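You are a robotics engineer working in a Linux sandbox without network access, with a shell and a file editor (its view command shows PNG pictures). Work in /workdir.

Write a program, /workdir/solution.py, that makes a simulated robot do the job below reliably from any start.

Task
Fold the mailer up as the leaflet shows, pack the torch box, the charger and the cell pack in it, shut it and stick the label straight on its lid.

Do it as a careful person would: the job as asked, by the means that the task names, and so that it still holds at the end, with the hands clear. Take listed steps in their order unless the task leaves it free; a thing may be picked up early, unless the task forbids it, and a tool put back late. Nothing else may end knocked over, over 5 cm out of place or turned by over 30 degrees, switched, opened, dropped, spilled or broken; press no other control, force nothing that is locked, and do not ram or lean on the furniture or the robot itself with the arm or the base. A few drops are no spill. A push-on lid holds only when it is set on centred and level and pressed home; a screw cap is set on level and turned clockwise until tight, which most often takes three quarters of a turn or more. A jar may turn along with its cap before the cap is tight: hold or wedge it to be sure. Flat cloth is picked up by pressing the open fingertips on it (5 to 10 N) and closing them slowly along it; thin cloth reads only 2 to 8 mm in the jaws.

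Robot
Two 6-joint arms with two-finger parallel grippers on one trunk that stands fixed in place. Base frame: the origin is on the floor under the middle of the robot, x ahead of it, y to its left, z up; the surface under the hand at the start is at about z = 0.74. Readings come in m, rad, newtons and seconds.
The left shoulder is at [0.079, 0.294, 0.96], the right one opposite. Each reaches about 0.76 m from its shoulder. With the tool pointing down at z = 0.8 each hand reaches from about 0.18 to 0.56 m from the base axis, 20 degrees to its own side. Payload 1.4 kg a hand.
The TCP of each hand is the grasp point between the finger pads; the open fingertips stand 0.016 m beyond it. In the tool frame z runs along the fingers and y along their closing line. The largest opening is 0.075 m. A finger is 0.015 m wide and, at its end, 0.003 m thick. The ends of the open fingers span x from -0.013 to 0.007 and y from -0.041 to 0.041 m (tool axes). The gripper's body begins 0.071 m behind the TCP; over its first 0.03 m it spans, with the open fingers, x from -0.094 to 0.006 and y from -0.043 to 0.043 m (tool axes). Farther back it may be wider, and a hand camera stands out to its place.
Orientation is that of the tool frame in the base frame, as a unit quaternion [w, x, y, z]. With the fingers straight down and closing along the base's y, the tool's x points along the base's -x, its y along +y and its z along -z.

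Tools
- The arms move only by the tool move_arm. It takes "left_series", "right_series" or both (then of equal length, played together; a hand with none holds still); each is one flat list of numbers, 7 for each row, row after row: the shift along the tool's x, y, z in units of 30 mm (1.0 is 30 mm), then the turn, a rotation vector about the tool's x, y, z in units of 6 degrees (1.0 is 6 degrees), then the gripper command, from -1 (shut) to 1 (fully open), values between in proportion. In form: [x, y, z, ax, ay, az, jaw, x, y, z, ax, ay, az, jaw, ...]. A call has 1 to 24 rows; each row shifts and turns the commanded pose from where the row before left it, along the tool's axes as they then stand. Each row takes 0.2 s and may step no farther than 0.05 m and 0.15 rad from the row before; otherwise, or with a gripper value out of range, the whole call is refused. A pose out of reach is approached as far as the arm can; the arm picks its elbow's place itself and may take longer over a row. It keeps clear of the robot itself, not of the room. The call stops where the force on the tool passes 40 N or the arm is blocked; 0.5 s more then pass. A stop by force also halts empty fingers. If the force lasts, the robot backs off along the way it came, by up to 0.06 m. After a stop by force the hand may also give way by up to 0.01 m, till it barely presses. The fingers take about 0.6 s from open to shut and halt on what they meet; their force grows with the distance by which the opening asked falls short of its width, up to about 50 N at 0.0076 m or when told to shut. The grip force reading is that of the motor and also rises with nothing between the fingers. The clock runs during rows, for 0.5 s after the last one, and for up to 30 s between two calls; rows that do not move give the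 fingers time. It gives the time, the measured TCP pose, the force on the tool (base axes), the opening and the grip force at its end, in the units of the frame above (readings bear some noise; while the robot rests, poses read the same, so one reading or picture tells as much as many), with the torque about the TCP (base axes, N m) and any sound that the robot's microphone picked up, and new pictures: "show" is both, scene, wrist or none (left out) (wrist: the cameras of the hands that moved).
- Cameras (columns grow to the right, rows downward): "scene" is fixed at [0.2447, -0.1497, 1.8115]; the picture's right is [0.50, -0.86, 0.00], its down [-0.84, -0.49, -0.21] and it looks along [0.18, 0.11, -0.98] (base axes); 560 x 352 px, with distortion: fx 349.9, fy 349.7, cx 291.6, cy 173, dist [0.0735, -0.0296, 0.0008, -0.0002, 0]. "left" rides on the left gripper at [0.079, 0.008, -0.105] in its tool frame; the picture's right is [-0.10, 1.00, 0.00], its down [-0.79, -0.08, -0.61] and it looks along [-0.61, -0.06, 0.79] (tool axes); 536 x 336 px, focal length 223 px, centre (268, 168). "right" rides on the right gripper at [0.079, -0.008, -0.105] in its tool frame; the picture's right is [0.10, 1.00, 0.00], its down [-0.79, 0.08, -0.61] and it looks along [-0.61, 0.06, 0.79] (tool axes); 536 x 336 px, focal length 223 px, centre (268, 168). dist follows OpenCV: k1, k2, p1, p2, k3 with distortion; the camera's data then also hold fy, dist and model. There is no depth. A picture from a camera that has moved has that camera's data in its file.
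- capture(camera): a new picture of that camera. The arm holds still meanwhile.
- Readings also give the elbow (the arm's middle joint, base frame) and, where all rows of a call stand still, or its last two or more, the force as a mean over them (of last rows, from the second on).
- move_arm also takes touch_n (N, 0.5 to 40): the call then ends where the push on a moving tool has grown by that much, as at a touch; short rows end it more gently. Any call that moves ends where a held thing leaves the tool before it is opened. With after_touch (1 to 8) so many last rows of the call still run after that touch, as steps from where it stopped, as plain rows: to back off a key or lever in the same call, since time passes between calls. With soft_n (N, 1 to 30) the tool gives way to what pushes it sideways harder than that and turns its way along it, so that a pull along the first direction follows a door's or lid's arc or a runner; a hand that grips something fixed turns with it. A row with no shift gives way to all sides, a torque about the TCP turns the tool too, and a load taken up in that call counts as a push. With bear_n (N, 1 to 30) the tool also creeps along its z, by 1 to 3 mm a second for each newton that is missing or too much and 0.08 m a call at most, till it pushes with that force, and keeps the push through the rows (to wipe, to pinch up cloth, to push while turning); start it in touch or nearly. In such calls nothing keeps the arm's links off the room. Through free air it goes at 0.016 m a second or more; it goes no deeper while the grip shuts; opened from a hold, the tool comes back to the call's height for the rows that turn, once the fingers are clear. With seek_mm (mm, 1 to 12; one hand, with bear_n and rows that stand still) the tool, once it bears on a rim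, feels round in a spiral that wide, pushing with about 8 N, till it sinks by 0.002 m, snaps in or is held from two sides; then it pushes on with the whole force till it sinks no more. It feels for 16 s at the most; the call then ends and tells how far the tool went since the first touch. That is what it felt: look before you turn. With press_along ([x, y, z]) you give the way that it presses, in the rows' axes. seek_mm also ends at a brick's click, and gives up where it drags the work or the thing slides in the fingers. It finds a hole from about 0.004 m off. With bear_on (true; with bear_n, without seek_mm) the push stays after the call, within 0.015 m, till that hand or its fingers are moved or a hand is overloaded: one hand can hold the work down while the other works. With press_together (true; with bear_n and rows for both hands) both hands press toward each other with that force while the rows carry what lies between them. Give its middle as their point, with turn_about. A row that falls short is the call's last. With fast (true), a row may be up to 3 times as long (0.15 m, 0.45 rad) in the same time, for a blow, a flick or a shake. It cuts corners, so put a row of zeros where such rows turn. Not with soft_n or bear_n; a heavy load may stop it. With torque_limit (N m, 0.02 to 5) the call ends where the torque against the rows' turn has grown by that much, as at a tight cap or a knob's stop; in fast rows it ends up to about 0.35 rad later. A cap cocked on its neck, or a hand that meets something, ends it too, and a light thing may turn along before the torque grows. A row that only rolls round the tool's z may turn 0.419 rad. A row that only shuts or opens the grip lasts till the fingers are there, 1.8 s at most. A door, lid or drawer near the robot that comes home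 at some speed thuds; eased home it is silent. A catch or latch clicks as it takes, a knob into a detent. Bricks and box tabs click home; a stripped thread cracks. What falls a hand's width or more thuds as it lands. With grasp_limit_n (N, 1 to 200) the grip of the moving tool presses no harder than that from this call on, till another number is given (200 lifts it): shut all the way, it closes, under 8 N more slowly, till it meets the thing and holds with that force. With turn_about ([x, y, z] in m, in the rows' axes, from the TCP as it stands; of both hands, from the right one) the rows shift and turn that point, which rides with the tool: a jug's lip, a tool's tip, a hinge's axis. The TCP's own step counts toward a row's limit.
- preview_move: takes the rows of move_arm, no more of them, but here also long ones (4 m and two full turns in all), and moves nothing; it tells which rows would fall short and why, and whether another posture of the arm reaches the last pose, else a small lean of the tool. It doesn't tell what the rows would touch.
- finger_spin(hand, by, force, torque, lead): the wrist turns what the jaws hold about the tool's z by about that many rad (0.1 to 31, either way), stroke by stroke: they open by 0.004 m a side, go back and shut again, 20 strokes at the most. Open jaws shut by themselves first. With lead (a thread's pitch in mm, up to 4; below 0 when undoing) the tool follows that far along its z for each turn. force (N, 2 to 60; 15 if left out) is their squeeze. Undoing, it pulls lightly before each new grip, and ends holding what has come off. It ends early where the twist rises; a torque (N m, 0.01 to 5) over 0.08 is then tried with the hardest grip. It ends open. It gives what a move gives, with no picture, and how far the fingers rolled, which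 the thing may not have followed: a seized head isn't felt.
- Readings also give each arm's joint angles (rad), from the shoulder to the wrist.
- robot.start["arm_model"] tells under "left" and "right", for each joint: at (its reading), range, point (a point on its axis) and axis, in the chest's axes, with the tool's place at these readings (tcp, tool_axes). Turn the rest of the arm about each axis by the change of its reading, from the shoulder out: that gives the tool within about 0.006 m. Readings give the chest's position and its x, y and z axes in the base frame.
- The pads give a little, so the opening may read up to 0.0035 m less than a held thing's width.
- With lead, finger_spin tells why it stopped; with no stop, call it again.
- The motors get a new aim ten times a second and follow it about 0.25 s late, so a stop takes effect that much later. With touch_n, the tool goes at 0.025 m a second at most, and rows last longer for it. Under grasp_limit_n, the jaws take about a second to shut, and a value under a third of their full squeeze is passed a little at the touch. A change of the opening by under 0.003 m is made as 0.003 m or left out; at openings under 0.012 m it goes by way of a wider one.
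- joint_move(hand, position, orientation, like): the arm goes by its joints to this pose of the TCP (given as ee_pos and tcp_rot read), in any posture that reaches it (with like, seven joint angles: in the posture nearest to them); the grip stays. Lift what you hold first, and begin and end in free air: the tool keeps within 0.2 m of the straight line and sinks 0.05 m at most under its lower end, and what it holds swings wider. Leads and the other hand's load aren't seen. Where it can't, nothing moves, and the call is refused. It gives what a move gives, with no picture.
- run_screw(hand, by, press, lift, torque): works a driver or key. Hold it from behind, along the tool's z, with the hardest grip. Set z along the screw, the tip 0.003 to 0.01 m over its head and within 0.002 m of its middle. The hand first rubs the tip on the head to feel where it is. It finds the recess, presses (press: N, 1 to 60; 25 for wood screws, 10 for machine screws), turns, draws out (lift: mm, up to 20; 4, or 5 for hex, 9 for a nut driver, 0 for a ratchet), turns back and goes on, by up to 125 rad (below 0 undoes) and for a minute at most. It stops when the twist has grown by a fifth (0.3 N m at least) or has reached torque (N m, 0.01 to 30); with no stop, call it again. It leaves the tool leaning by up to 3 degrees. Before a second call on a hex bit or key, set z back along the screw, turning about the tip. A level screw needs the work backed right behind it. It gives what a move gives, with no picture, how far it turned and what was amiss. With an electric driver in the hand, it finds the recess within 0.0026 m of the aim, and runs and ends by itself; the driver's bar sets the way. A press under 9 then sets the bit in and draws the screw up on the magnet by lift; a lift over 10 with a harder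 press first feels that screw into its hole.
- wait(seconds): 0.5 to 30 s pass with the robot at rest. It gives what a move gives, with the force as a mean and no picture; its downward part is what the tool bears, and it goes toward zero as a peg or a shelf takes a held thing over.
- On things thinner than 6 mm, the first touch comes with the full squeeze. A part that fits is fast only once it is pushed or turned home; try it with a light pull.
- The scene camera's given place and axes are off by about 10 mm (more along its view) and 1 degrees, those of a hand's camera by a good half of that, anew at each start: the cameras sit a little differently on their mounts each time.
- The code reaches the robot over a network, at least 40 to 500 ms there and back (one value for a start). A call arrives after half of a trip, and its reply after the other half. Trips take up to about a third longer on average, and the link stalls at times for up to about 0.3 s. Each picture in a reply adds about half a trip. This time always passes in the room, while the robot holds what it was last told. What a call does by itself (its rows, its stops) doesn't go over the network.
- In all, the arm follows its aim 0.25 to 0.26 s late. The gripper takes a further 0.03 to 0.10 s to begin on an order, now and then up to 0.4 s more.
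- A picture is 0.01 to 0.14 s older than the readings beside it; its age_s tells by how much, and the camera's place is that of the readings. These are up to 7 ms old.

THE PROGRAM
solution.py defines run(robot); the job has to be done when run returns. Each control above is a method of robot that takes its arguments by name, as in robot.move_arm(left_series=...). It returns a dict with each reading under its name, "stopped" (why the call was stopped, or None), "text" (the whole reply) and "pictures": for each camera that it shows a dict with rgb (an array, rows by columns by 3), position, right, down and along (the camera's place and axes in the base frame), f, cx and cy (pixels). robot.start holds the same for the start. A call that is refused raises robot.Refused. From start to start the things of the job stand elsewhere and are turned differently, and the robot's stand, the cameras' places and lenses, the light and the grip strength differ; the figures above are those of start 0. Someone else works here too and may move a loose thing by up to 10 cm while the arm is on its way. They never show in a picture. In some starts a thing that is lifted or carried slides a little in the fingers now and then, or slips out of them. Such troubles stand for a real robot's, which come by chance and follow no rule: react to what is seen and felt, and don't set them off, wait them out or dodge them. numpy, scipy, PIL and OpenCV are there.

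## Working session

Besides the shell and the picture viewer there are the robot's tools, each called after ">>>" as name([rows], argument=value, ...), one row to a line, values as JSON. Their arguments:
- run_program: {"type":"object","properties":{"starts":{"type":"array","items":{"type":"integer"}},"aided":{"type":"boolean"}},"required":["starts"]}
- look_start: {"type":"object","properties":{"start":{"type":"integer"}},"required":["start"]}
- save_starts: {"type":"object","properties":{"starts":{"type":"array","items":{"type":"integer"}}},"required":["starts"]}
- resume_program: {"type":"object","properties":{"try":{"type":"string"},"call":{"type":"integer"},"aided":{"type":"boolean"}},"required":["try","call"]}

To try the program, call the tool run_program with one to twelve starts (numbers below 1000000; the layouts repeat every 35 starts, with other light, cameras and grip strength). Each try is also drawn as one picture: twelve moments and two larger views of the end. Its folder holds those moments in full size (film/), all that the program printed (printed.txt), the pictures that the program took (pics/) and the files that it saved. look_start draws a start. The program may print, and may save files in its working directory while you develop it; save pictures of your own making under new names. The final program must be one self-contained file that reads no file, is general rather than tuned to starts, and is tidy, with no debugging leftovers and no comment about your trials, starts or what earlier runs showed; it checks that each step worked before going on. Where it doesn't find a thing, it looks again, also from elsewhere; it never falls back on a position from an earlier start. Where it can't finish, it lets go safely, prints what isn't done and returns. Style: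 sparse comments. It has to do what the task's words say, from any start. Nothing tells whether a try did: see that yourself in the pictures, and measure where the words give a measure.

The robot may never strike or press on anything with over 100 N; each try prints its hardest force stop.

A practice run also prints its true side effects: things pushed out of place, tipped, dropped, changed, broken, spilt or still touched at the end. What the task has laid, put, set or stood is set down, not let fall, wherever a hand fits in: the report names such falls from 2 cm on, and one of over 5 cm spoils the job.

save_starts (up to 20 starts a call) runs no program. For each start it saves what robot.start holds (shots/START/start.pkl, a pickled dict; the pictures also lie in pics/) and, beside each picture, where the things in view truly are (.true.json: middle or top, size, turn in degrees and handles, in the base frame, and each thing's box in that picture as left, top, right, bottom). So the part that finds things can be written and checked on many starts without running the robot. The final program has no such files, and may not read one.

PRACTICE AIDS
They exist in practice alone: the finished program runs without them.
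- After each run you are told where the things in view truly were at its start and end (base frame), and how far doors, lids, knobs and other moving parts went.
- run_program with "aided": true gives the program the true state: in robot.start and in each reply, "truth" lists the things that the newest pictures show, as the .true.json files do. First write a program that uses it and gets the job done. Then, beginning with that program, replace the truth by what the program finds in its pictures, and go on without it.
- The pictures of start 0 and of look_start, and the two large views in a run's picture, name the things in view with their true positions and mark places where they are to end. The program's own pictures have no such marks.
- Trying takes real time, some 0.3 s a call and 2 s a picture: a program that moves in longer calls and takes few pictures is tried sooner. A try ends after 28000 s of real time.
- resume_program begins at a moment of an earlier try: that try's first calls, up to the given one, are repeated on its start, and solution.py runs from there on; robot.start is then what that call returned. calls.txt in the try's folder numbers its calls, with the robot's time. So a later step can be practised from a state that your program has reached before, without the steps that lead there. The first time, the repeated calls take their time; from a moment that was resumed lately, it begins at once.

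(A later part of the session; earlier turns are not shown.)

```bash
cd /workdir && cat job2.py devh.py m6.py m7.py b.sh lg.sh
```

```text
    def fetch(self):
        """Brings the open box back to where it is packed and shut."""
        self.until('take hold of the left wall', lambda: self.holder == L, lambda: self.hold_side(L, 36))
        self.carry('packing')
        self.let_go(L, 0.034)
        for hand in HANDS:
            self.stand_off(hand)
        self.look()

    def astray(self):
        return spread(self.M, self.sites['packing']) > 0.045

    def pack(self, name, u, shove=0):
        """Sets an item on the mailer's floor at u, after sliding it there by `shove` to make room (mm)."""
        if self.astray():
            self.fetch()
        margin, hand, G = self.best_grasp(name, [self.find(name)], grasps((35, 30, 40)))
        if margin < 0.002:
            self.park(name, card_balls(self.M, self.angle) + [0, 0, 0, 0.03])
            _, hand, G = self.best_grasp(name, [self.things[name]], grasps((35, 30, 40)))
        held = self.pick(hand, name, G)
        if held is None:
            return
        place = lambda u: self.M @ flat(u / 1000, 0.005, np.pi * (G[1, 0] > 0), 0.003)
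        try:
            self.lift(hand)
            self.approach(**{hand: lambda: (raised(place(u + shove) @ held, 0.08), 0)})
            self.settle(hand, raised(place(u + shove) @ held, 0.08))
            self.go(hand, raised(self.cmd[hand], -0.068), step=0.015)
            if shove:
                self.go(hand, frame(-self.M[:3, 0] * shove / 1000) @ self.cmd[hand], step=0.008)
            self.go(hand, raised(self.cmd[hand], -0.015), step=0.005, rest=1)
            self.say('put', hand)  #d
            self.release(hand, name, place(u), 0.085)
            self.record('packed', CAMERAS, name=name)  #d
            self.say('at', self.true_place(name))  #d
            self.packed.append(name)
        except Slipped:
            self.lose(hand, name)
        self.stand_off(hand)

    def riding(self, panel, G, **angles):
        """The pose G, given for the upright lid, carried along with `panel`."""
        return self.M @ fold({'B': 87, **angles})[panel] @ inv(fold({'B': 90})[panel]) @ inv(self.M) @ G

    def fold_wings(self):
        """Turns both wings in and lowers the lid until they rest inside the side walls."""
        def pose(hand, wing=None, lid=None, rise=0):
            name = 'w' + hand[0].upper()
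            angles = {name: self.angle[name] if wing is None else max(wing, min(self.angle[name], 80)), 'lid': self.angle['lid'] if lid is None else lid}
            return self.riding(name, self.at(hand, -124, 61.5, 146, (0, 30, 0)), **angles) @ frame(-EZ * rise)

        def both(*way, jaw=0):
            return {h: [(pose(h, *w), jaw) for w in way] for h in HANDS}
        self.approach(left=lambda: (pose(L, rise=0.06), 0.05), right=lambda: (pose(R, rise=0.06), 0.05),
                      **{name: (self.angle[name], 6) for name in ('lid', 'wL', 'wR')})
        self.move(**both((), jaw=0.05), step=0.02)
        self.move(**both(()), rest=6, grasp_limit_n=25)
        self.say('grip', L, R)  #d
        if not all(self.holds(h, 0.003, 0.002) for h in HANDS):
            self.move(**both((), (), (), (None, None, 0.06), jaw=0.05), step=0.02)
            return
        self.move(**both(*[(w, 7) for w in (20, 40, 60, 80, 94)]), step=0.012)
        self.say('in', L, R)  #d
        self.move(**both((95, 15), (94, 30), (92, 44), (92, 51)), step=0.012, rest=3)
        self.say('down', L, R)  #d
        self.move(**both((91, 40), (90, 28)), step=0.012)
        self.say('eased', L)  #d
        self.move(**{h: [(pose(h, 90, 28), 0.014)] * 3 + [pose(h, 88, 28, 0.04), frame(-self.M[:3, 0] * SIDE[h] * 0.06) @ pose(h, 80, 25, 0.04)]
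                     for h in HANDS}, step=0.015)
        self.look(shift=15, lid=(21, 6), wL=(82, 8), wR=(82, 8))
        self.say('wings')  #d

    def backstop(self, v=68, z=35):
        return self.at(R, -45, v, z, (90, 4, -38))

    def back_up(self):
        """Sets a finger behind the back wall."""
        if not self.backed:
            self.approach(right=lambda: (self.backstop(105, 70), 0))
            self.go(R, [self.backstop(85), self.backstop()], step=0.015)
            self.backed = True

    def back_off(self):
        if self.backed:
            self.go(R, [self.backstop(90, 40), self.backstop(105, 90)], step=0.02)
            self.backed = False

    def fold_tuck(self):
        """Gives the tuck flap a first bend."""
        grasp = lambda tuck, lid, rise=0: self.riding('tuck', self.at(L, 35, 61.5, 214, (0, 18, 0)), lid=lid, tuck=tuck) @ frame(-EZ * rise)
        self.back_up()
        lid = self.angle['lid']
        self.travel(L, grasp(0, lid, 0.07), 0.06)
        self.go(L, grasp(0, lid), step=0.02)
        self.go(L, (grasp(0, lid), 0), rest=6, grasp_limit_n=25)
        self.say('grip', L)  #d
        self.go(L, [grasp(a, 23) for a in (15, 30, 45, 62, 45, 30)], step=0.012)
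        self.say('turned', L)  #d
        self.go(L, [(grasp(30, 23), 0.03)] * 2 + [grasp(30, 23, 0.055)], step=0.02)
        self.look(lid=(21, 5), tuck=(25, 10))
        self.say('tuck')  #d

    def astride(self, lid, depth, jaw, behind=0, tilt=0, force=0, along=0):
        """The left hand over the lid's edge; its rear finger lies `depth` mm down the lid."""
        p = self.on_panel('lid', 5, 244 - depth, -behind, B=90, lid=lid)
        return self.at(L, *p, (0, 57, lid - tilt), max(jaw, 6) / 2, (0, along * 0.3, -force - along)), jaw / 1000

    def shut_lid(self):
        """Folds the tuck flap well in, holds lid and flap between the fingers, and brings them down into the box."""
        def crease(tuck, force, behind, r=40, tilt=22):
            jaw = (r * np.sin(rad(tuck)) + behind + 3) / np.cos(rad(tilt))
            return self.astride(22, jaw * np.sin(rad(tilt)) - r * np.cos(rad(tuck)), jaw, behind, tilt, along=force)

        def vee(lid, force):
            return self.astride(lid, 46, 42, 0, 23, force)
        self.back_up()
        self.travel(L, *self.astride(22, -90, 25, 20, 22))
        self.go(L, crease(5, 0, 20), step=0.025)
        for way in ([(28, 0, 15), (45, 2.5, 13), (60, 4, 12)], [(75, 4.5, 10), (90, 4.5, 8)], [(105, 4.5, 6, 42), (118, 4, 4, 44)]):
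            self.go(L, [crease(*a) for a in way], step=0.006)
            self.say(way[-1][0], L)  #d
        self.insist(left=vee(22, 2), step=0.003, rest=2)
        self.look(lid=(24, 6), tuck=(130, 15))
        self.say('vee', L)  #d
        for more in (0, 4):
            if self.angle['tuck'] > 110 and self.angle['lid'] < 32:
                for lid, force in ((23, 12), (27, 15), (33, 14), (42, 10)):
                    self.insist(left=vee(lid, force + more), step=0.012)
                self.look(lid=(40, 10), tuck=(135, 8), wL=(88, 5), wR=(88, 5))
                self.say('through', L)  #d
        if self.angle['lid'] < 32:
            self.go(L, [vee(22, 0), self.astride(22, 30, 70, 10, 22), self.astride(22, -70, 70, 20, 22)], step=0.015)
            self.look(shift=10, lid=(20, 8), tuck=(55, 20), wL=(82, 8), wR=(82, 8))
            return
        for lid, force in ((54, 4), (68, 5)):
            self.insist(left=vee(lid, force), step=0.01)
        self.say('entered', L)  #d
        for jaw, tilt in ((49, 38), (53, 50), (60, 60), (72, 66)):
            self.insist(left=self.astride(71, 48, jaw, 0, tilt, 6), step=0.006)
        self.say('tilted', L)  #d
        self.press_lid()

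    def press_lid(self, force=16):
        self.go(L, [self.astride(90, 48, 72, 0, 85, f) for f in (6, force)], step=0.008, rest=3)
        self.say('pressed', L)  #d
        self.go(L, [self.astride(90, 48, 72, 10, 85), self.astride(90, 48, 72, 70, 85)], step=0.015)
        self.look(lid=(88, 8), tuck=(92, 3), wL=(90, 2), wR=(90, 2))
        self.say('shut')  #d

    def lid_step(self):
        if self.angle['lid'] > 60:
            self.travel(L, *self.astride(self.angle['lid'], 48, 72, 30, self.angle['lid'] - 5))
            self.press_lid(22)
        elif self.astray():
            self.back_off()
            self.fetch()
        elif min(self.angle['wL'], self.angle['wR']) < 65 or self.angle['lid'] < 12:
            self.back_off()
            self.fold_wings()
        elif self.angle['tuck'] < 12:
            self.fold_tuck()
        else:
            self.shut_lid()

    def label_grip(self, P, style, bend, pitch, jaw=0, back=0):
        """The pose whose lower finger lies under a near corner of a label at P, turned up by `bend`."""
        corner, lean = style
        b, p, turn = rad(bend), rad(pitch), ori(90 - 90 * corner, lean, corner * (90 - pitch))
        tip = vec(30 * corner, -16 - 31.7 * np.cos(b), 31.7 * np.sin(b)) + (13 - back) * vec(0, np.cos(p), -np.sin(p))
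        return P @ frame((tip + jaw / 2 * vec(0, np.sin(p), np.cos(p))) / 1000 - turn @ TIP, turn), jaw / 1000

    def label_place(self, style):
        return self.M @ frame([0.015 if style[0] < 0 else 0, 0.002, 0.0645])

    def laying(self, style, slope, rise=0, back=0):
        """The held label slopes down to its far edge, which lies on the lid."""
        P = self.label_place(style)
        tilt = about(apply(P, [0, 0.0475, 0]), -P[:3, 0] * rad(slope))
        return raised(tilt @ self.label_grip(P, style, 22 - slope, 22 - slope, 0, back)[0], rise / 1000)

    def take_label(self):
        """Takes the label's free edge between the fingers and peels it up off the feeder."""
        label = lambda: self.things['feeder'] @ frame([0, -LABEL_OFFSET, 0.075])

        def ease(style, pitch, top):
            way = [(-14, pitch, 45, 70), (-14, pitch, 45), (pitch, pitch, 0), (top, top, 0), (top, top, 0, 50)]
            poses = [self.label_grip(label(), style, *a)[0] for a in way] + [self.laying(style, *a) for a in ((22, 40), (2, 6, 30))]
            return min(0.03, *(self.reach(R, T) for T in poses)) - 1e-4 * (abs(style[1] - 10) + abs(pitch - 35) + 4 * (88 - top) + 10 * style[0])
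        self.find('feeder')
        styles = [(corner, lean) for corner in (-1, 1) for lean in range(-10, 35, 10)]
        style, pitch, top = max(((s, p, t) for s in styles for p in (25, 35, 45, 55, 65, 72) for t in (88, 80, 72)), key=lambda o: ease(*o))
        self.say('label', style, pitch, top, ease(style, pitch, top))  #d
        at = lambda *a: self.label_grip(label(), style, *a)
        jaw = min(18 + 13 * np.tan(rad(pitch)) + 12 / np.cos(rad(pitch)), 75)
        self.until('get at the label', lambda: self.hover(R, 'feeder', at(-14, pitch, jaw)[0], jaw / 1000), lambda: None)
        self.go(R, at(-14, pitch, jaw, 30), step=0.015)
        self.settle(R, at(-14, pitch, jaw, 30)[0])
        off = self.cmd[R] @ inv(at(-14, pitch, jaw, 30)[0])
        shifted = lambda *way: [(off @ T, w) for T, w in (at(*a) for a in way)]
        self.go(R, shifted((-14, pitch, jaw)), step=0.01, rest=1)
        self.say('under', apply(inv(label()) @ self.pose(R), TIP) * 1000, apply(inv(label()) @ at(-14, pitch, jaw)[0], TIP) * 1000, self.label_state())  #d
        self.go(R, shifted(*[(b, pitch, jaw) for b in np.linspace(0, pitch, 4)]), step=0.005, rest=1)
        self.go(R, shifted(*[(pitch, pitch, w) for w in np.linspace(jaw, 0, 7)]), step=0.005, rest=3, grasp_limit_n=40)
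        self.record('label', CAMERAS)  #d
        self.say('gripped', self.width(R), self.label_state())  #d
        for p, force in [(p, f) for p in (60, 72, 80, 88) for f in (3, 6) if pitch <= p <= top]:
            way = label()[:3, :3] @ vec(0, -np.cos(rad(p)), np.sin(rad(p)))
            self.go(R, forcing(R, off @ at(p, p)[0], way * force, TIP), step=0.008, rest=2)
            gone = (apply(self.pose(R), TIP) - apply(at(p, p)[0], TIP)) @ way
            self.say('peel', p, force, gone, self.robot.truth.get('label', {}).get('tilt'))  #d
            if gone > 0.01:
                break
        self.go(R, raised(self.pose(R), 0.07), step=0.008)
        self.record('label', CAMERAS)  #d
        self.say(self.label_state())  #d
        return style

    def lay_label(self, style):
        """Lays the label on from its far edge, pins it with the other hand, lets go and presses it down all over."""
        def press(u, v, z, force=0):
            u, v, _ = apply(inv(self.M) @ self.label_place(style), [u / 1000, v / 1000, 0]) * 1000
            return self.at(L, u, v, z, (90, 5, -28), 0, (0, 0, -force))
        sheet = vec(*[[u, v, 0, 0.008] for u in (-0.045, 0, 0.045) for v in (-0.045, 0, 0.045)])
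        self.load[R] = placed(inv(self.label_grip(np.eye(4), style, 0, 0)[0]), sheet)
        self.approach(left=lambda: (self.at(L, -120, -40, 200, (0, 30, 0)), 0), right=lambda: (self.laying(style, 22, 40), 0))
        self.settle(R, self.laying(style, 22, 40))
        off = self.cmd[R] @ inv(self.laying(style, 22, 40))
        self.go(R, off @ self.laying(style, 22, 15), step=0.01)
        self.record('label', CAMERAS)  #d
        self.say(self.label_state())  #d
        self.go(R, [off @ self.laying(style, a) for a in (22, 15, 8, 2)], step=0.004, rest=2)
        self.say(self.label_state())  #d
        self.load[R] = NOTHING
        self.travel(L, press(-25, 28, 100))
        self.go(L, [press(-25, 28, 75), press(-25, 28, 64), press(-25, 28, 64, 10)], step=0.008, rest=2)
        self.go(R, (off @ self.laying(style, 2, 6), 0.014), rest=3)
        self.go(R, [off @ self.laying(style, 2, *a) for a in ((3, 28), (45, 30))], step=0.006)
        self.go(L, [press(-25, 28, 64), press(-25, 28, 80)], step=0.01)
        self.stand_off(R)
        self.say(self.label_state())  #d
        for u, v in ((0, 32), (32, 32), (32, 0), (0, 0), (-32, 0), (-32, -32), (0, -32), (32, -32)):
            self.go(L, [press(u, v, 80), press(u, v, 64), press(u, v, 64, 10), press(u, v, 64, 10), press(u, v, 64), press(u, v, 80)], step=0.012)
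        self.stand_off(L)
        self.record('label', CAMERAS)  #d
        self.say(self.label_state())  #d

    def finish(self):
        self.fetch()
        self.packed, self.backed = [], False
        for name, u, shove in (('torch box', -36, 0), ('charger', -10, 25), ('cell pack', 37, 0)):
            self.until('pack the ' + name, lambda: name in self.packed, lambda: self.pack(name, u, shove), 5)
        self.mark('packed')  #d
        self.until('shut the lid', lambda: self.angle['lid'] > 84, self.lid_step, 9)
        self.back_off()
        self.stand_off(L)
        self.mark('shut')  #d
        self.lay_label(self.take_label())
        self.mark('label')  #d


import pickle, time as _time, base64, zlib, traceback
np.set_printoptions(precision=4, suppress=True, linewidth=170)
SHORT={'left inner wall':'Li','left wall top':'Lt','left outer wall':'Lo','right inner wall':'Ri','right wall top':'Rt','right outer wall':'Ro','front wall':'F','back wall':'B','lid':'lid','tuck flap':'tuck','left front ear':'eLF','right front ear':'eRF','left back ear':'eLB','right back ear':'eRB','left lid wing':'wL','right lid wing':'wR'}
RESUME = None
LOG = open('log.txt', 'w', buffering=1)
REC = open('looks.pkl', 'wb')
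class Spy:
    def __init__(s, robot):
        s.r, s.n, s.Refused, s.start, s.truth, s.known, s.time = robot, 0, robot.Refused, robot.start, {}, {}, 0
        s.keep(robot.start)
    def keep(s, r):
        if 'truth' in r:
            s.truth = {t['name']: t for t in (r['truth']['things'] if isinstance(r['truth'], dict) else r['truth'])}
            s.known.update(s.truth)
        s.time = r.get('time', s.time)
        t = [l for l in r['text'].split('\n') if any(k in l for k in ('stopped', 'reach', 'sound', 'heard', 'short by'))]
        if t: print('   ! #%d' % s.n, ' / '.join(t).replace('out of reach, approached as far as the arm can', '')[:200], file=LOG)
        return r
    def __getattr__(s, name):
        def call(**k):
            s.n += 1
            return s.keep(getattr(s.r, name)(**k))
        return call
def true_state(j, known=False):
    t = j.robot.known if known else j.robot.truth
    m = t.get('mailer')
    angle = {v: t['mailer ' + k]['now'] for k, v in SHORT.items() if 'mailer ' + k in t}
    if not m: return None, angle
    angle['floor'] = m['tilt']
    return flat(*m['centre'][:2], rad(m['yaw'])) @ frame(-EY * 0.0615 * (1 - np.cos(rad(m['tilt'])))), angle
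def true_thing(j, name):
    t = j.robot.known.get('label' if name == 'feeder' else name)
    return t and flat(*t['centre'][:2], rad(t['yaw'])) @ frame(EY * 0.0235 * (name == 'feeder'))
def fmt(a):
    if isinstance(a, (float, np.floating)): return '%.4g' % a
    if isinstance(a, np.ndarray) and a.shape == (4, 4): return '(%.0f %.0f %.0f)' % (*a[:2, 3] * 1000, deg(heading(a)))
    if isinstance(a, np.ndarray): return '[' + ' '.join('%.3g' % v for v in a.ravel()) + ']'
    return str(a)
def say(j, *a, quiet=False):
    if quiet: return print(*map(fmt, a[1:]), end='; ', file=LOG)
    out = []
    for h in HANDS:
        if h in [x for x in a if isinstance(x, str)] and j.M is not None:
            out.append('tip %.0f %.0f %.0f' % tuple(apply(inv(j.M) @ j.pose(h), TIP) * 1000) + ' F %.0f %.0f %.0f' % tuple(j.M[:3, :3].T @ j.force(h)) + ' w%.1f' % (j.width(h) * 1000))
    M, angle = true_state(j)
    s = ' '.join('%s=%.0f' % kv for kv in angle.items() if abs(kv[1]) > 1.5)
    if s == getattr(say, 'last', None): s = '='
    else: say.last = s
    print('#%d' % j.robot.n, *[fmt(x)[:1] if isinstance(x, str) and x in HANDS else fmt(x) for x in a], *out, '|', s, fmt(M) if M is not None else '', file=LOG)
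Rig.say = say
def record(j, kind, cameras, **more):
    shots = []
    for c in cameras:
        p = j.picture(c); got = []
        keep = Shot.__init__
        Shot.__init__ = lambda self, picture, *a: got.extend(a)
        j.shot(c); Shot.__init__ = keep
        shots.append((c, {**p, 'rgb': cv2.imencode('.png', np.asarray(p['rgb']))[1]}, *got))
    pickle.dump(dict(kind=kind, call=j.robot.n, shots=shots, truth=dict(j.robot.truth), known=dict(j.robot.known), M=j.M, angle=dict(j.angle), things=dict(j.things), poses={h: j.pose(h) for h in HANDS}, **more), REC); REC.flush()
Rig.record = record
def checkpoint(j, name):
    state = {k: v for k, v in vars(j).items() if k not in ('robot', 'last', 'pictures')}
    pickle.dump((name, j.robot.n, state, j.robot.known), open('ck_%s.pkl' % name, 'wb'))
    print('== %s #%d t=%.0f real=%.0f cpu=%.0f' % (name, j.robot.n, j.robot.time, _time.time() - T0, _time.process_time()), file=LOG)
T0 = _time.time()

TRUE_LOOK = True
CALIBS = {}
def start_key(j): return tuple(np.round(np.r_[j.robot.start['pictures']['scene']['position'], j.robot.start['left_ee_pos'][:2]], 2).tolist())
def recall(j):
    j.key, j.gauge = start_key(j), None
    if j.key in CALIBS:
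        j.flaws, j.tweak = CALIBS[j.key]; j.cmd = {h: j.pose(h) for h in HANDS}; j.find_blank()
        return True
def gauge(j):
    if getattr(j, 'gauge', None) is None:
        M = true_state(j, True)[0]
        j.gauge = np.eye(4) if M is None else j.M @ inv(M)
        pickle.dump((j.key, (j.flaws, j.tweak)), open('calib.pkl', 'wb'))
    return j.gauge
def off(j, name, P):
    Q = true_thing(j, name)
    if Q is None: return ''
    D = inv(gauge(j) @ Q) @ P
    return 'off %.0f %.0f %.0f' % (*D[:2, 3] * 1000, (deg(heading(D)) + 90) % 180 - 90)
def true_place(j, name):
    M, P = true_state(j, True)[0], true_thing(j, name)
    return '' if M is None or P is None else fmt(inv(M) @ P) + ' z%.0f' % (j.robot.known[name]['centre'][2] * 1000 - 740)
def judge(j, fit):
    M, angle = true_state(j)
    text = 'q%.2f/%d' % (fit.quality, fit.found)
    if M is not None:
        D = inv(gauge(j) @ M) @ j.M
        text += ' dM %.0f %.0f %.1f' % (*D[:2, 3] * 1000, deg(heading(D)))
    text += ''.join(' %s%+.0f' % (k, j.angle[k] - v) for k, v in angle.items() if abs(j.angle[k] - v) > 4)
    print('   look #%d' % j.robot.n, text, file=LOG)
    if TRUE_LOOK:
        if M is not None: j.M, fit.quality = gauge(j) @ M, 1
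        j.angle.update(angle)
STOP_AT = None
class Done(Exception): pass
def mark(j, name):
    j.say(name); checkpoint(j, name)
    if name == STOP_AT: raise Done(name)
for _f in (recall, off, true_place, judge, mark): setattr(Rig, _f.__name__, _f)
def guarded(work):
    try: work()
    except Done: pass
    except Exception as e:
        print(traceback.format_exc(limit=-3), file=LOG); print('ENDED', repr(e))
def resumed(robot):
    name, n, state, known = pickle.loads(zlib.decompress(base64.b64decode(RESUME)))
    j = Job.__new__(Job); vars(j).update(state); j.robot = Spy(robot); j.robot.n = n; j.robot.known = {**known, **j.robot.known}; j.note(robot.start)
    return j
def label_state(j):
    t, M = j.robot.known.get('label', {}), true_state(j, True)[0]
    if not t: return ''
    c = apply(gauge(j), t['centre'])
    return 'label in tool %s on box %s tilt %s z %s feeder %s' % (fmt(apply(inv(j.pose('right')), c) * 1000), fmt(inv(M) @ flat(*t['centre'][:2], rad(t['yaw']))), t['tilt'], t['foot_top_z'], j.robot.known.get('label feeder', {}).get('centre'))
Rig.label_state = label_state

def run(robot):
    j = Job(Spy(robot))
    def work():
        j.survey(); j.mark('survey'); j.plan(); j.mark('parked'); j.erect(); j.finish()
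    guarded(work)

def run(robot):
    j = Job(Spy(robot))
    def work():
        known = start_key(j) in CALIBS
        j.survey(); j.mark('survey')
        if not known:
            return j.take_label()
        j.plan(); j.mark('parked'); j.erect(); j.finish()
    guarded(work)
#!/bin/bash
# b.sh main.py : builds the dev solution, with cached calibrations
python - <<'P'
import glob,pickle,base64,zlib
C={}
for f in sorted(glob.glob('runs/*/calib.pkl')):
    try: k,v=pickle.load(open(f,'rb')); C[k]=v
    except Exception: pass
open('calibs.py','w').write('\nCALIBS = pickle.loads(zlib.decompress(base64.b64decode(%r)))\n'%base64.b64encode(zlib.compress(pickle.dumps(C))))
P
./mk.sh lib.py card.py see.py world.py eyes.py hands.py sites.py job.py job2.py devh.py calibs.py "$@"
#!/bin/bash
# lg.sh RUN FROM [TO] : compact log
grep -vE "site |parking|^  File|^    [a-z~^ ]" runs/$1/log.txt | sed -n "/$2/,/${3:-NEVER}/p" | sed -E 's/ \(1 is at the shoulder\)//; s/; the commanded pose is now the measured one//' | cut -c1-${W:-170}
```

```bash
cd /workdir && cat hands.py sites.py world.py
```

```text
FLIP_U, FLIP_Y = np.diag([-1., 1, 1]), np.diag([1., -1, 1])
NOTHING = np.zeros((0, 4))


def raised(T, height):
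    return frame(EZ * height) @ T


def grasps(leans, sides=(0,), backs=(90, -90)):
    """The tool's frames on an item that it takes."""
    turns = [ori(back, lean, side) for side in sides for lean in leans for back in backs]
    return [frame(vec(0, 0, 0.005) - R @ TIP + R[:, 0] * [1, 1, 0] * 0.004, R) for R in turns]


def span(name, G):
    return SIZE[name][int(abs(G[1, 1]) > 0.7)]


class Hands(Eyes):
    """Moves that are told in the mailer's frame, and the handling of the items."""

    def pushing(self, hand, T, force, point=TIP):
        """The command that pushes from T with `force`, or with as much of it as is within reach."""
        for share in (1, 0.9, 0.8, 0.7, 0.6, 0.4):
            command = forcing(hand, T, share * force, point)
            if self.reach(hand, command) > 0.002:
                break
        return command

    def at(self, hand, u, v, z, turn, finger=0, push=(0, 0, 0), point=None):
        """Command for a fingertip at (u, v, z) mm that pushes with `push`; given for the left hand, mirrored for the right."""
        p, R, tip, push = vec(u, v, z) / 1000, ori(*turn), TIP + EY * finger / 1000, vec(*push)
        if hand == 'right':
            p, R, tip, push = FLIP_U @ p, FLIP_U @ R @ FLIP_Y, FLIP_Y @ tip, FLIP_U @ push
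        T = self.M @ frame(p - R @ tip, R)
        return self.pushing(hand, T, self.M[:3, :3] @ push, tip if point is None else point) if push.any() else T

    def tip(self, hand, finger=0):
        return apply(inv(self.M) @ self.pose(hand), TIP + EY * finger / 1000 * SIDE[hand]) * 1000 * [SIDE[hand], 1, 1]

    def settle(self, hand, T, tries=2):
        """Corrects the command until the measured pose is T."""
        for _ in range(tries):
            if spread(self.pose(hand), T) > 0.0025:
                self.go(hand, self.cmd[hand] @ inv(self.pose(hand)) @ T, step=0.01)

    def fits(self, hand, poses, jaw, skip=None):
        """The least margin of some poses, to the arm's reach and to the things on the table."""
        reach = min(self.reach(hand, T) for T in poses)
        if reach < 0:
            return reach
        balls = np.vstack([body(hand, T, jaw) for T in poses])
        gaps = [block_gap(balls, P, SIZE[name]).min() for name, P in self.things.items() if name != skip]
        return min(reach, (balls[:, 1] - balls[:, 3]).min() - self.wall, *gaps)

    def best_grasp(self, name, places, offers, hands=HANDS):
        """The margin, hand and grasp that suit an item at all these places."""
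        best = (-9, None, None)
        for k, G in enumerate(offers):
            for hand in hands:
                margin = min(self.fits(hand, [raised(P @ G, h) for P in places for h in (0, 0.04)], span(name, G) + 0.025, name), 0.025)
                margin *= 1 - 0.006 * k - max(0, -places[0][1, 3] * SIDE[hand])
                best = max(best, (margin, hand, G), key=lambda b: b[0])
        return best

    def still_there(self, hand, name):
        """Looks at a thing from close by; true if it lies about where it was seen."""
        before = self.things[name]
        self.record('hover', [hand], name=name)  #d
        P = self.spot(name, [hand], 0.14)
        P = self.spot(name, ['scene'], 0.14) if P is None else P
        if P is None:
            self.mirages.append((name, before[:2, 3]))
            self.stand_off(hand)
            self.find(name)
            return False
        self.things[name] = P if P[:3, 0] @ before[:3, 0] > 0 else P @ flat(0, 0, np.pi, 0)
        self.say('hover', name, P, self.off(name, P))  #d
        return spread(self.things[name], before) < 0.04

    def hover(self, hand, name, T, jaw):
        self.travel(hand, raised(T @ frame(-EZ * 0.05), 0.02), jaw)
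        return self.still_there(hand, name)

    def pick(self, hand, name, G):
        """Takes an item; gives the tool's frame on it, or None."""
        size = SIZE[name]
        if not self.hover(hand, name, self.things[name] @ G, span(name, G) + 0.028):
            return None
        P = self.things[name]
        self.go(hand, raised(P @ G, 0.03), step=0.015, rest=1)
        again = self.spot(name, [hand], 0.14)
        self.record('hover', [hand], name=name)  #d
        if again is not None and norm(again[:2, 3] - P[:2, 3]) > 0.008:
            self.things[name] = again
            return None
        self.settle(hand, raised(P @ G, 0.03), 1)
        self.go(hand, raised(self.cmd[hand], -0.029), step=0.008, rest=1)
        self.go(hand, (self.cmd[hand], 0), rest=6, grasp_limit_n=12)
        self.say('pick', name, apply(inv(P) @ self.pose(hand), TIP) * 1000, self.width(hand))  #d
        if not self.holds(hand, span(name, G)):
            self.go(hand, [(self.cmd[hand], 0.075)] * 3 + [raised(self.cmd[hand], 0.06)])
            return None
        held = inv(P) @ self.pose(hand)
        tip, across = apply(held, TIP), np.round(G[:3, 1])
        held = frame(-across * (tip @ across)) @ about(tip, np.cross(held[:3, 1], across)) @ held
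        del self.things[name]
        self.girth[hand] = span(name, G)
        self.load[hand] = placed(inv(held), vec(*[[0, y * (size[1] - size[0]) / 2, size[2] / 2, size[0] / 2] for y in (-1, 0, 1)]))
        return held

    def holds(self, hand, width, give=0.008):
        return -give < self.width(hand) - width < 0.004

    def release(self, hand, name, P, rise):
        self.check_load(hand)
        self.go(hand, (self.cmd[hand], self.girth[hand] + 0.01), rest=3)
        self.load[hand], self.girth[hand], self.things[name] = NOTHING, 0, P
        self.go(hand, raised(self.cmd[hand], rise), step=0.02)

    def lift(self, hand):
        self.go(hand, raised(self.cmd[hand], 0.035), step=0.015)
        self.check_load(hand)

    def lose(self, hand, name):
        """An item has slipped out; it lies somewhere under the hand."""
        T = self.pose(hand)
        self.say('SLIPPED', name, hand, self.true_place(name))  #d
        self.record('slipped', CAMERAS, name=name)  #d
        self.load[hand], self.girth[hand], self.things[name] = NOTHING, 0, flat(*T[:2, 3], heading(T) + np.pi / 2)
        self.go(hand, (raised(T, 0.04), 0.04), step=0.02)

    def drag(self, name):
        """Draws an item that is out of reach toward the robot with a fingertip."""
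        P = self.things[name]
        hand = 'left' if P[1, 3] > 0 else 'right'
        inward = unit((shoulder(hand) - P[:3, 3]) * [1, 1, 0])
        offers = [ori(deg(np.arctan2(-inward[1], -inward[0])), lean) for lean in (20, 30, 40, 50, 60)]

        def on(R, way=0, z=0):
            return frame(self.things[name][:3, 3] + inward * (way + 0.005) + EZ * (SIZE[name][2] + z) - R @ TIP, R)
        R = max(offers, key=lambda R: min(self.fits(hand, [on(R), on(R, 0, 0.04)], 0, name), 0.025))
        way = np.clip(norm((shoulder(hand) - P[:3, 3])[:2]) - 0.44, 0.05, 0.15)
        if self.hover(hand, name, on(R), 0.06):
            self.go(hand, [(on(R, 0, 0.03), 0), on(R, 0, 0.012)], step=0.012)
            self.go(hand, [on(R)] + [forcing(hand, on(R, s), -EZ * 4 + inward * 2 * (s > 0), TIP) for s in (0, way)], step=0.008)
            self.go(hand, raised(self.pose(hand), 0.06), step=0.015)
            self.things[name] = frame(inward * way) @ self.things[name]

    def parking(self, name, keep_out):
        """The nearest free place from which an item can be packed; None if it lies at such a place."""
        P, size = self.things[name], vec(*SIZE[name])
        bare = self.bare.copy()
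        for item in ITEMS:
            if item in self.things:
                bare |= block_gap(np.dstack([PLAN, np.full(PLAN.shape, [TABLE, 0.02])]), self.things[item], SIZE[item]) < 0
        bare = cv2.morphologyEx(np.uint8(bare), cv2.MORPH_CLOSE, np.ones((3, 3)))
        space = cv2.distanceTransform(bare, cv2.DIST_L2, 3) * PLAN_STEP
        offers = [(0, P)]
        for x, y in PLAN[::4, ::4][space[::4, ::4] > 0.055]:
            if max(self.foot - 0.46, 0.27) < x < 0.56 and self.wall + 0.1 < y < 0.62 and y * P[1, 3] > 0:
                away = np.arctan2(y - 0.3 * np.sign(y), x - 0.06) - np.pi / 2
                offers += [(0.05 + norm([x, y] - P[:2, 3]) + 0.05 * abs(turn), flat(x, y, away + turn)) for turn in (0, -0.6, 0.6)]
        others = np.vstack([keep_out] + [placed(Q, vec(*[[0, y, 0.02, 0.035] for y in (-0.025, 0.025)]))
                                         for item, Q in self.things.items() if item in ITEMS and item != name])
        best = (-1, P)
        for _, Q in sorted(offers, key=lambda o: o[0]):
            near = others[norm(others[:, :2] - Q[:2, 3], axis=1) < 0.15]
            margin = min([*block_gap(near, Q, size), 0.02])
            if margin > best[0]:
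                margin = min(margin, self.best_grasp(name, [Q], grasps([35, 30]), ['left' if Q[1, 3] > 0 else 'right'])[0])
                best = max(best, (margin + 0.011 * (Q is P), Q), key=lambda b: b[0])
            if best[0] > 0.0175:
                break
        self.say('parking', name, best[0], best[1])  #d
        return None if best[1] is P else best[1]

    def park(self, name, keep_out):
        """Sets an item where it is out of the way and well to take."""
        for _ in range(8):
            Q = self.parking(name, keep_out)
            if Q is None:
                return
            P, offers = self.things[name], grasps((20, 35, 5, -10, 50), (0, 10, -10), (90, -90, 0, 180)[:4 if SIZE[name][1] < 0.06 else 2])
            margin, hand, G, Q = max(((*self.best_grasp(name, [P, end], offers), end) for end in (Q, Q @ flat(0, 0, np.pi, 0))), key=lambda b: b[0])
            self.say('grasp', hand, margin)  #d
            if margin < 0.004 and norm((P[:3, 3] - shoulder('left' if P[1, 3] > 0 else 'right'))[:2]) > 0.48:
                self.drag(name)
            else:
                held = self.pick(hand, name, G)
                if held is not None:
                    try:
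                        self.lift(hand)
                        self.travel(hand, raised(Q @ held, 0.035))
                        self.go(hand, raised(Q @ held, -0.002), step=0.007, rest=1)
                        self.release(hand, name, Q, 0.05)
                    except Slipped:
                        self.lose(hand, name)
            self.stand_off(hand)
            self.find(name)
        raise Stuck(f'the {name} could not be set aside')


L, R = HANDS
WALLS = {'F': 90, 'B': 55}
# Pairs of notches that cage the flat blank between two fingertips: each tip's place (mm) and its way out.
NOTCHES = [[(s * u, v, s * 0.7, 0.7), (-s * 156.5, -68, -s * 0.7, -0.7)] for u, v in ((156.5, 68), (87.5, 245)) for s in (1, -1)]
NOTCHES.append([(s * 104, 127.8, s * 1.5, 0.55) for s in (1, -1)])
HOLD_FRONT, HOLD_SIDE = [(-62, -61, 36, (0, 27, 0)), (-100, -61, 110, (0, 27, 0))], [(-95, -8, 25, (90, 32, 0))]
HOLD_EARS = [(-95, 30, 85, (90, 53, 0)), (-95, 30, 100, (90, 10, 0)), (-138, -14, -42, (90, 40, 8))]
AT_EARS = [(-185, 80, 14, (62, 14, -58)), (-133, 56, 27, (32, 42, -58)), (-128, -80, 42, (0, 32, 10)), (-128, -80, 92, (0, 32, 10))]
AT_SIDE = [(-153, -90, -65, (86, 25, 11)), (-265, 16, 14, (90, 25, -58)), (-190, 16, 22, (90, 25, -62)),
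           (-75, 24, -8, (90, 46, 0)), (-95, 24, 90, (90, 50, 0))]
AT_WINGS = [(-86, -21, 91, (91, 78, -1)), (-154, 66, 198, (5, 30, -3)), (-37, 0, 90, (90, 35, 0))]
# Each stage: where the mailer would best lie, its hinges, and the left and right hands' most telling poses.
STAGES = {
    'flat': ((0.38, 0.05), {}, [(-175, 92, 53, (90, -8, -42)), (-190, 92, 10, (90, -8, -42)), (-59, -41, 57, (90, 0, -68)),
                                (-30, 160, 190, (90, 42, 0)), (-175, 196, 10, (90, 20, -55))],
             [(-63, -78, -47, (0, -6, 25)), (-25, 25, 30, (90, 22, -15)), (-90, -55, 190, (0, 27, 34))]),
    'left ears': ((0.39, 0.03), WALLS, AT_EARS + HOLD_FRONT, HOLD_FRONT + [(-62, -42, 28, (0, 27, -35))]),
    'right ears': ((0.39, 0.05), WALLS, HOLD_FRONT, AT_EARS),
    'left side': ((0.45, 0.05), {**WALLS, 'B': 90}, AT_SIDE + HOLD_FRONT, HOLD_EARS),
    'right side': ((0.45, 0.08), {**WALLS, 'B': 90, 'Lo': 90, 'Lt': 90, 'Li': 90}, HOLD_SIDE, AT_SIDE),
    'packing': ((0.41, 0.02), {**WALLS, 'B': 90, **{s + p: 90 for s in 'LR' for p in 'oti'}},
                AT_WINGS + [(13, -2, 270, (0, 18, 18))], AT_WINGS + [(-45, 100, 35, (90, 4, -38)), (-10, -62, 120, (0, 10, 68))])}


def card_balls(M, angles):
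    """Small balls all over the card."""
    out = []
    for T, corners in zip(frames(M, angles), CORNERS):
        low, high = corners.min(0), corners.max(0)
        us, vs = (np.linspace(low[k], high[k], int((high[k] - low[k]) / 0.025) + 2) for k in (0, 1))
        out.append(apply(T, [[u, v, 0] for u in us for v in vs]))
    return np.pad(np.vstack(out), ((0, 0), (0, 1)))


def least(cost, starts, steps):
    runs = [minimize(cost, x, method='Nelder-Mead', options=dict(initial_simplex=np.vstack([x, x + np.diag(steps)]), maxfev=90)) for x in starts]
    return min(runs, key=lambda run: run.fun).x


class Sites(Hands):
    """Plans where the mailer lies at each stage, and gets it there."""

    def crowding(self, card, arms=NOTHING):
        """How badly the card and the arms come up against what cannot be moved."""
        balls = np.vstack([card, arms])
        gaps = [block_gap(balls, self.things['feeder'], SIZE['feeder']).min() - 0.01, self.foot - (balls[:, 0] + balls[:, 3]).max() + 0.008,
                card[:, 0].min() - 0.16, (balls[:, 1] - balls[:, 3]).min() - self.wall]
        return sum(max(0, 0.02 - g) + 15 * max(0, 0.01 - g) for g in gaps)

    def site(self, stage):
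        """The best place for a stage, and the balls that the card and the arms fill there."""
        home, angles, *specs = STAGES[stage]
        poses = [(hand, inv(self.M) @ self.at(hand, *spec)) for hand, some in zip(HANDS, specs) for spec in some]
        card = card_balls(np.eye(4), angles)

        def filled(M):
            return placed(M, card), np.vstack([body(hand, M @ T, 0.05) for hand, T in poses])

        def cost(p):
            M = flat(*p)
            reach = np.array([self.reach(hand, M @ T) for hand, T in poses])
            strain = np.maximum(0.022 - reach, 0).sum() + 5 * np.maximum(0.004 - reach, 0).sum()
            return strain + self.crowding(*filled(M)) + 0.4 * (((p - [*home, -np.pi / 2]) * [1.5, 1, 0.3]) ** 2).sum()
        grid = [vec(home[0] + x, y, rad(yaw)) for x in (0, -0.03) for y in np.arange(-0.06, 0.3, 0.04) for yaw in (-90, -80)]
        p = least(cost, sorted(grid, key=cost)[:2], [0.015, 0.02, -0.08])
        self.say('site', stage, flat(*p), cost(p), min(self.reach(hand, flat(*p) @ T) for hand, T in poses), self.crowding(*filled(flat(*p))))  #d
        return flat(*p), np.vstack(filled(flat(*p)))

    def strokes(self, goal):
        """The flat blank's places on its way to the goal."""
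        turn = wrap(heading(goal) - heading(self.M))
        count, card, way = int(abs(turn) / 0.7) + 1, card_balls(np.eye(4), {}), [self.M]
        for k in range(1, count):
            def place(p):
                return flat(*p, heading(self.M) + turn * k / count) @ frame(-EY * 0.06)

            def cost(p):
                swept = [place(p), blend(way[-1], place(p), 0.5), blend(place(p), goal, 0.5 if k == count - 1 else 0)]
                return sum(self.crowding(placed(M, card)) for M in swept) + 0.4 * norm(p - [0.44, 0.06]) ** 2
            way.append(place(least(cost, [apply(way[-1], EY * 0.06)[:2]], [0.02, 0.03])))
        return way[1:] + [goal]

    def plan(self):
        """Chooses the sites and clears the items out of them."""
        self.sites, keep_out = {}, []
        for stage in STAGES:
            self.sites[stage], balls = self.site(stage)
            keep_out.append(balls)
        way = [self.M] + self.strokes(self.sites['flat'])
        keep_out += [card_balls(blend(A, B, s), {}) for A, B in zip(way, way[1:]) for s in (0.25, 0.5, 0.75, 1)]
        self.keep_out = np.vstack(keep_out)
        for name in sorted(ITEMS, key=lambda name: self.things[name][0, 3]):
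            self.park(name, self.keep_out[self.keep_out[:, 2] - self.keep_out[:, 3] < TABLE + 0.05])

    def in_notch(self, M, notch, turn, z=-3, out=0):
        u, v, du, dv = notch
        return frame(apply(M, vec(u + out * du, v + out * dv, z) / 1000) - turn @ TIP, turn)

    def caging(self, places, notches):
        """The margin with which the hands can follow two notches through some places, and each hand's notch and turn."""
        notches = sorted(notches, key=lambda notch: -apply(places[1], vec(*notch[:2], 0) / 1000)[1])
        plan, margins = {}, []
        for hand, notch in zip(HANDS, notches):
            x, y, _ = apply(places[1], vec(*notch[:2], 0) / 1000) - shoulder(hand)
            best = (-9, None)
            for k, (off, lean) in enumerate((off, lean) for off in (0, -45, 45, -90, 90) for lean in (20, 32, 44)):
                turn = ori(deg(np.arctan2(y, x)) + off * SIDE[hand], lean)
                if best[0] < 0.025 - 3e-4 * k:
                    poses = [self.in_notch(M, notch, turn, z) for M in places for z in (0, 50)]
                    best = max(best, (min(self.fits(hand, poses, 0), 0.025) - 3e-4 * k, turn), key=lambda b: b[0])
            plan[hand] = notch, best[1]
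            margins.append(best[0])
        margins += [gap(*(body(h, self.in_notch(M, *plan[h])) for h in HANDS)) - 0.03 for M in places]
        return min(margins), plan

    def stroke(self, goal):
        end, offers = self.strokes(goal)[0], []
        for share in (1, 0.7, 0.45, 0.25):
            places = [blend(self.M, end, share * s) for s in (0, 0.5, 1)]
            offers += [(*self.caging(places, notches), places[2]) for notches in NOTCHES]
            best = max(offers, key=lambda offer: offer[0] - 0.006 * (offer[1][L][0] in NOTCHES[-1]))
            if best[0] > 0.008:
                break
        self.say('stroke', share, best[0], best[2])  #d
        return best[1:]

    def slide(self, goal):
        """Slides the flat blank toward the goal, between two fingertips that stand in notches of its outline."""
        plan, end = self.stroke(goal)

        def both(*way):
            return {h: [self.in_notch(M, *plan[h], *more) for M, *more in way] for h in HANDS}
        for h in HANDS:
            self.travel(h, self.in_notch(self.M, *plan[h], 50, 10), 0)
        if not self.unmoved():
            return
        self.move(**both((self.M, 14, 10)), step=0.02)
        self.move(**both((self.M, -3, 10), (self.M, -3, -2)), step=0.005)
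        self.move(**both(*[(blend(self.M, end, s),) for s in np.linspace(0.2, 1, 5)]), step=0.012, rest=1)
        aim = end
        for k in range(3):
            self.M = frame(np.mean([(self.pose(h) - self.in_notch(aim, *plan[h]))[:3, 3] for h in HANDS], 0) * [1, 1, 0]) @ aim
            self.look(shift=10)
            self.say('lag', self.M, *[self.tip(h) * [SIDE[h], 1, 1] - [*plan[h][0][:2], 0] for h in HANDS])  #d
            if k == 2 or not 0.009 < spread(self.M, end) < 0.05:
                break
            aim = end @ inv(self.M) @ aim
            self.move(**both((aim,)), step=0.008, rest=1)
        self.move(**{h: [raised(self.pose(h), z) for z in (0.002, 0.015, 0.09)] for h in HANDS}, step=0.02)
        if self.look().quality < 0.6:
            self.refind()
        self.say('slid', end)  #d

    def refind(self):
        for hand in HANDS:
            self.stand_off(hand)
        self.find_blank()

    def unmoved(self, **expected):
        """Whether the mailer still lies where the hands were sent to."""
        before = self.M
        if self.look(**expected).quality < 0.5:
            self.refind()
            return False
        return spread(before, self.M) < 0.015

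    def approach(self, left=None, right=None, **expected):
        """Brings the hands up to the mailer, and anew if it was moved meanwhile."""
        for _ in range(4):
            for hand, goal in zip(HANDS, (left, right)):
                if goal:
                    self.travel(hand, *goal())
            if self.unmoved(**expected):
                return
        raise Stuck('the mailer does not stay in its place')


SIZE = {'torch box': (0.04, 0.072, 0.026), 'charger': (0.032, 0.08, 0.022), 'cell pack': (0.036, 0.052, 0.024),
        'feeder': (0.12, 0.142, 0.078), 'leaflet': (0.4, 2, 0.3)}
ITEMS = ('torch box', 'charger', 'cell pack')


def aside(hand, z=0.95):
    return frame([0.31, 0.36 * SIDE[hand], z], DOWN)


class Room(Rig):
    """Knows where things are, and leads the arms round them."""

    def __init__(self, robot):
        super().__init__(robot)
        self.M, self.angle, self.things, self.level, self.wall = None, {}, {}, TABLE + 0.085, -0.5
        self.load, self.girth = {h: np.zeros((0, 4)) for h in HANDS}, {h: 0 for h in HANDS}

    def arm(self, hand, T, jaw):
        return np.vstack([placed(T, self.load[hand]), body(hand, T, jaw)])

    def room(self, hand, poses, jaw):
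        """For each pose, the least room between the arm and anything else."""
        balls = np.array([self.arm(hand, T, jaw) for T in poses])
        mate = OTHER[hand]
        gaps = [gap(balls, self.arm(mate, self.pose(mate), self.jaw[mate])), *((balls[..., 1:3] - balls[..., 3:]).min(1) - [self.wall, self.level]).T]
        if self.M is not None:
            gaps.append(card_gap(balls[:, :-3], self.M, self.angle).min(axis=(1, 2)))
        gaps += [block_gap(balls, P, SIZE[name]).min(-1) for name, P in self.things.items()]
        return np.min(gaps, axis=0)

    def route(self, hand, goal, jaw, margin):
        """By how much the best way to the goal misses the margin, and its poses."""
        start = self.cmd[hand]
        ends = self.room(hand, [start, goal], jaw)
        slack = min(0.004, self.reach(hand, goal), self.reach(hand, start))

        def lay(stops):
            q = [ik(hand, T)[0] for T in stops]
            path = []
            for a, b, T in zip(q, q[1:], stops[1:]):
                n = int(np.abs(b - a).max() / 0.09) + 1
                path += [fk(hand, a + (b - a) * i / n) for i in range(1, n)] + [T]
            return path

        def shortfall(path):
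            away = np.array([[spread(T, E) for T in path] for E in (start, goal)])
            need = np.minimum(margin, (ends[:, None] + 0.2 * away).min(0) - 0.003)
            return max(0, (need - self.room(hand, path, jaw)).max(), 3 * (slack - min(self.reach(hand, T) for T in path)))

        def steps_off(E, room):
            lifts = [vec(-x, y * SIDE[hand], z) for x in (0, 0.05) for y in (0, 0.08, 0.16) for z in (0, 0.05, 0.11)][1:]
            offers = [frame(d) @ E for d in lifts] + [E @ frame(-EZ * 0.07)]
            return [[]] + [[T] for T in offers if self.reach(hand, T) > 0.005 and self.room(hand, [T], jaw)[0] > min(margin, room + 0.008)]

        direct = lay([start, goal])
        best = (shortfall(direct), direct)
        if best[0] > 0:
            leave, come = steps_off(start, ends[0]), steps_off(goal, ends[1])
            between = [[], [aside(hand, 0.88)], [aside(hand, 0.96)]]
            ways = [[start, *a, *m, *b, goal] for a in leave for b in come for m in between]
            q = {id(T): ik(hand, T)[0] for way in leave + come + between + [[start, goal]] for T in way}
            ways.sort(key=lambda way: sum(norm((q[id(a)] - q[id(b)]) * [2, 2, 2, 1, 1, 0.5]) for a, b in zip(way, way[1:])))
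            for way in ways[1:10] + ways[10::max(1, len(ways) // 50)]:
                path = lay(way)
                best = min(best, (shortfall(path), path), key=lambda b: b[0])
                if best[0] == 0:
                    break
        return best

    def check_load(self, hand):
        if self.girth[hand] and self.width(hand) < self.girth[hand] - 0.012:
            raise Slipped

    def travel(self, hand, goal, jaw=None, exact=True):
        """Through free air to the goal; there the command is matched to the pose again."""
        jaw = self.jaw[hand] if jaw is None else jaw
        for margin in (0.025, 0.045, 0.07):
            miss, path = self.route(hand, goal, max(jaw, self.jaw[hand]), margin)
            if miss > 0.002: self.say('ROUTE', hand, miss)  #d
            self.go(hand, [(T, jaw) for T in path], step=0.04, turn=0.14, rest=1, tries=1)
            self.check_load(hand)
            if not self.stopped and spread(self.pose(hand), goal) < 0.04:
                break
            self.cmd[hand] = self.pose(hand)
        else:
            raise Stuck(f'the {hand} arm cannot get through')
        if exact and spread(self.pose(hand), goal) > 0.002:
            self.cmd[hand] = self.pose(hand)
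            self.go(hand, goal, step=0.01, rest=1)
```

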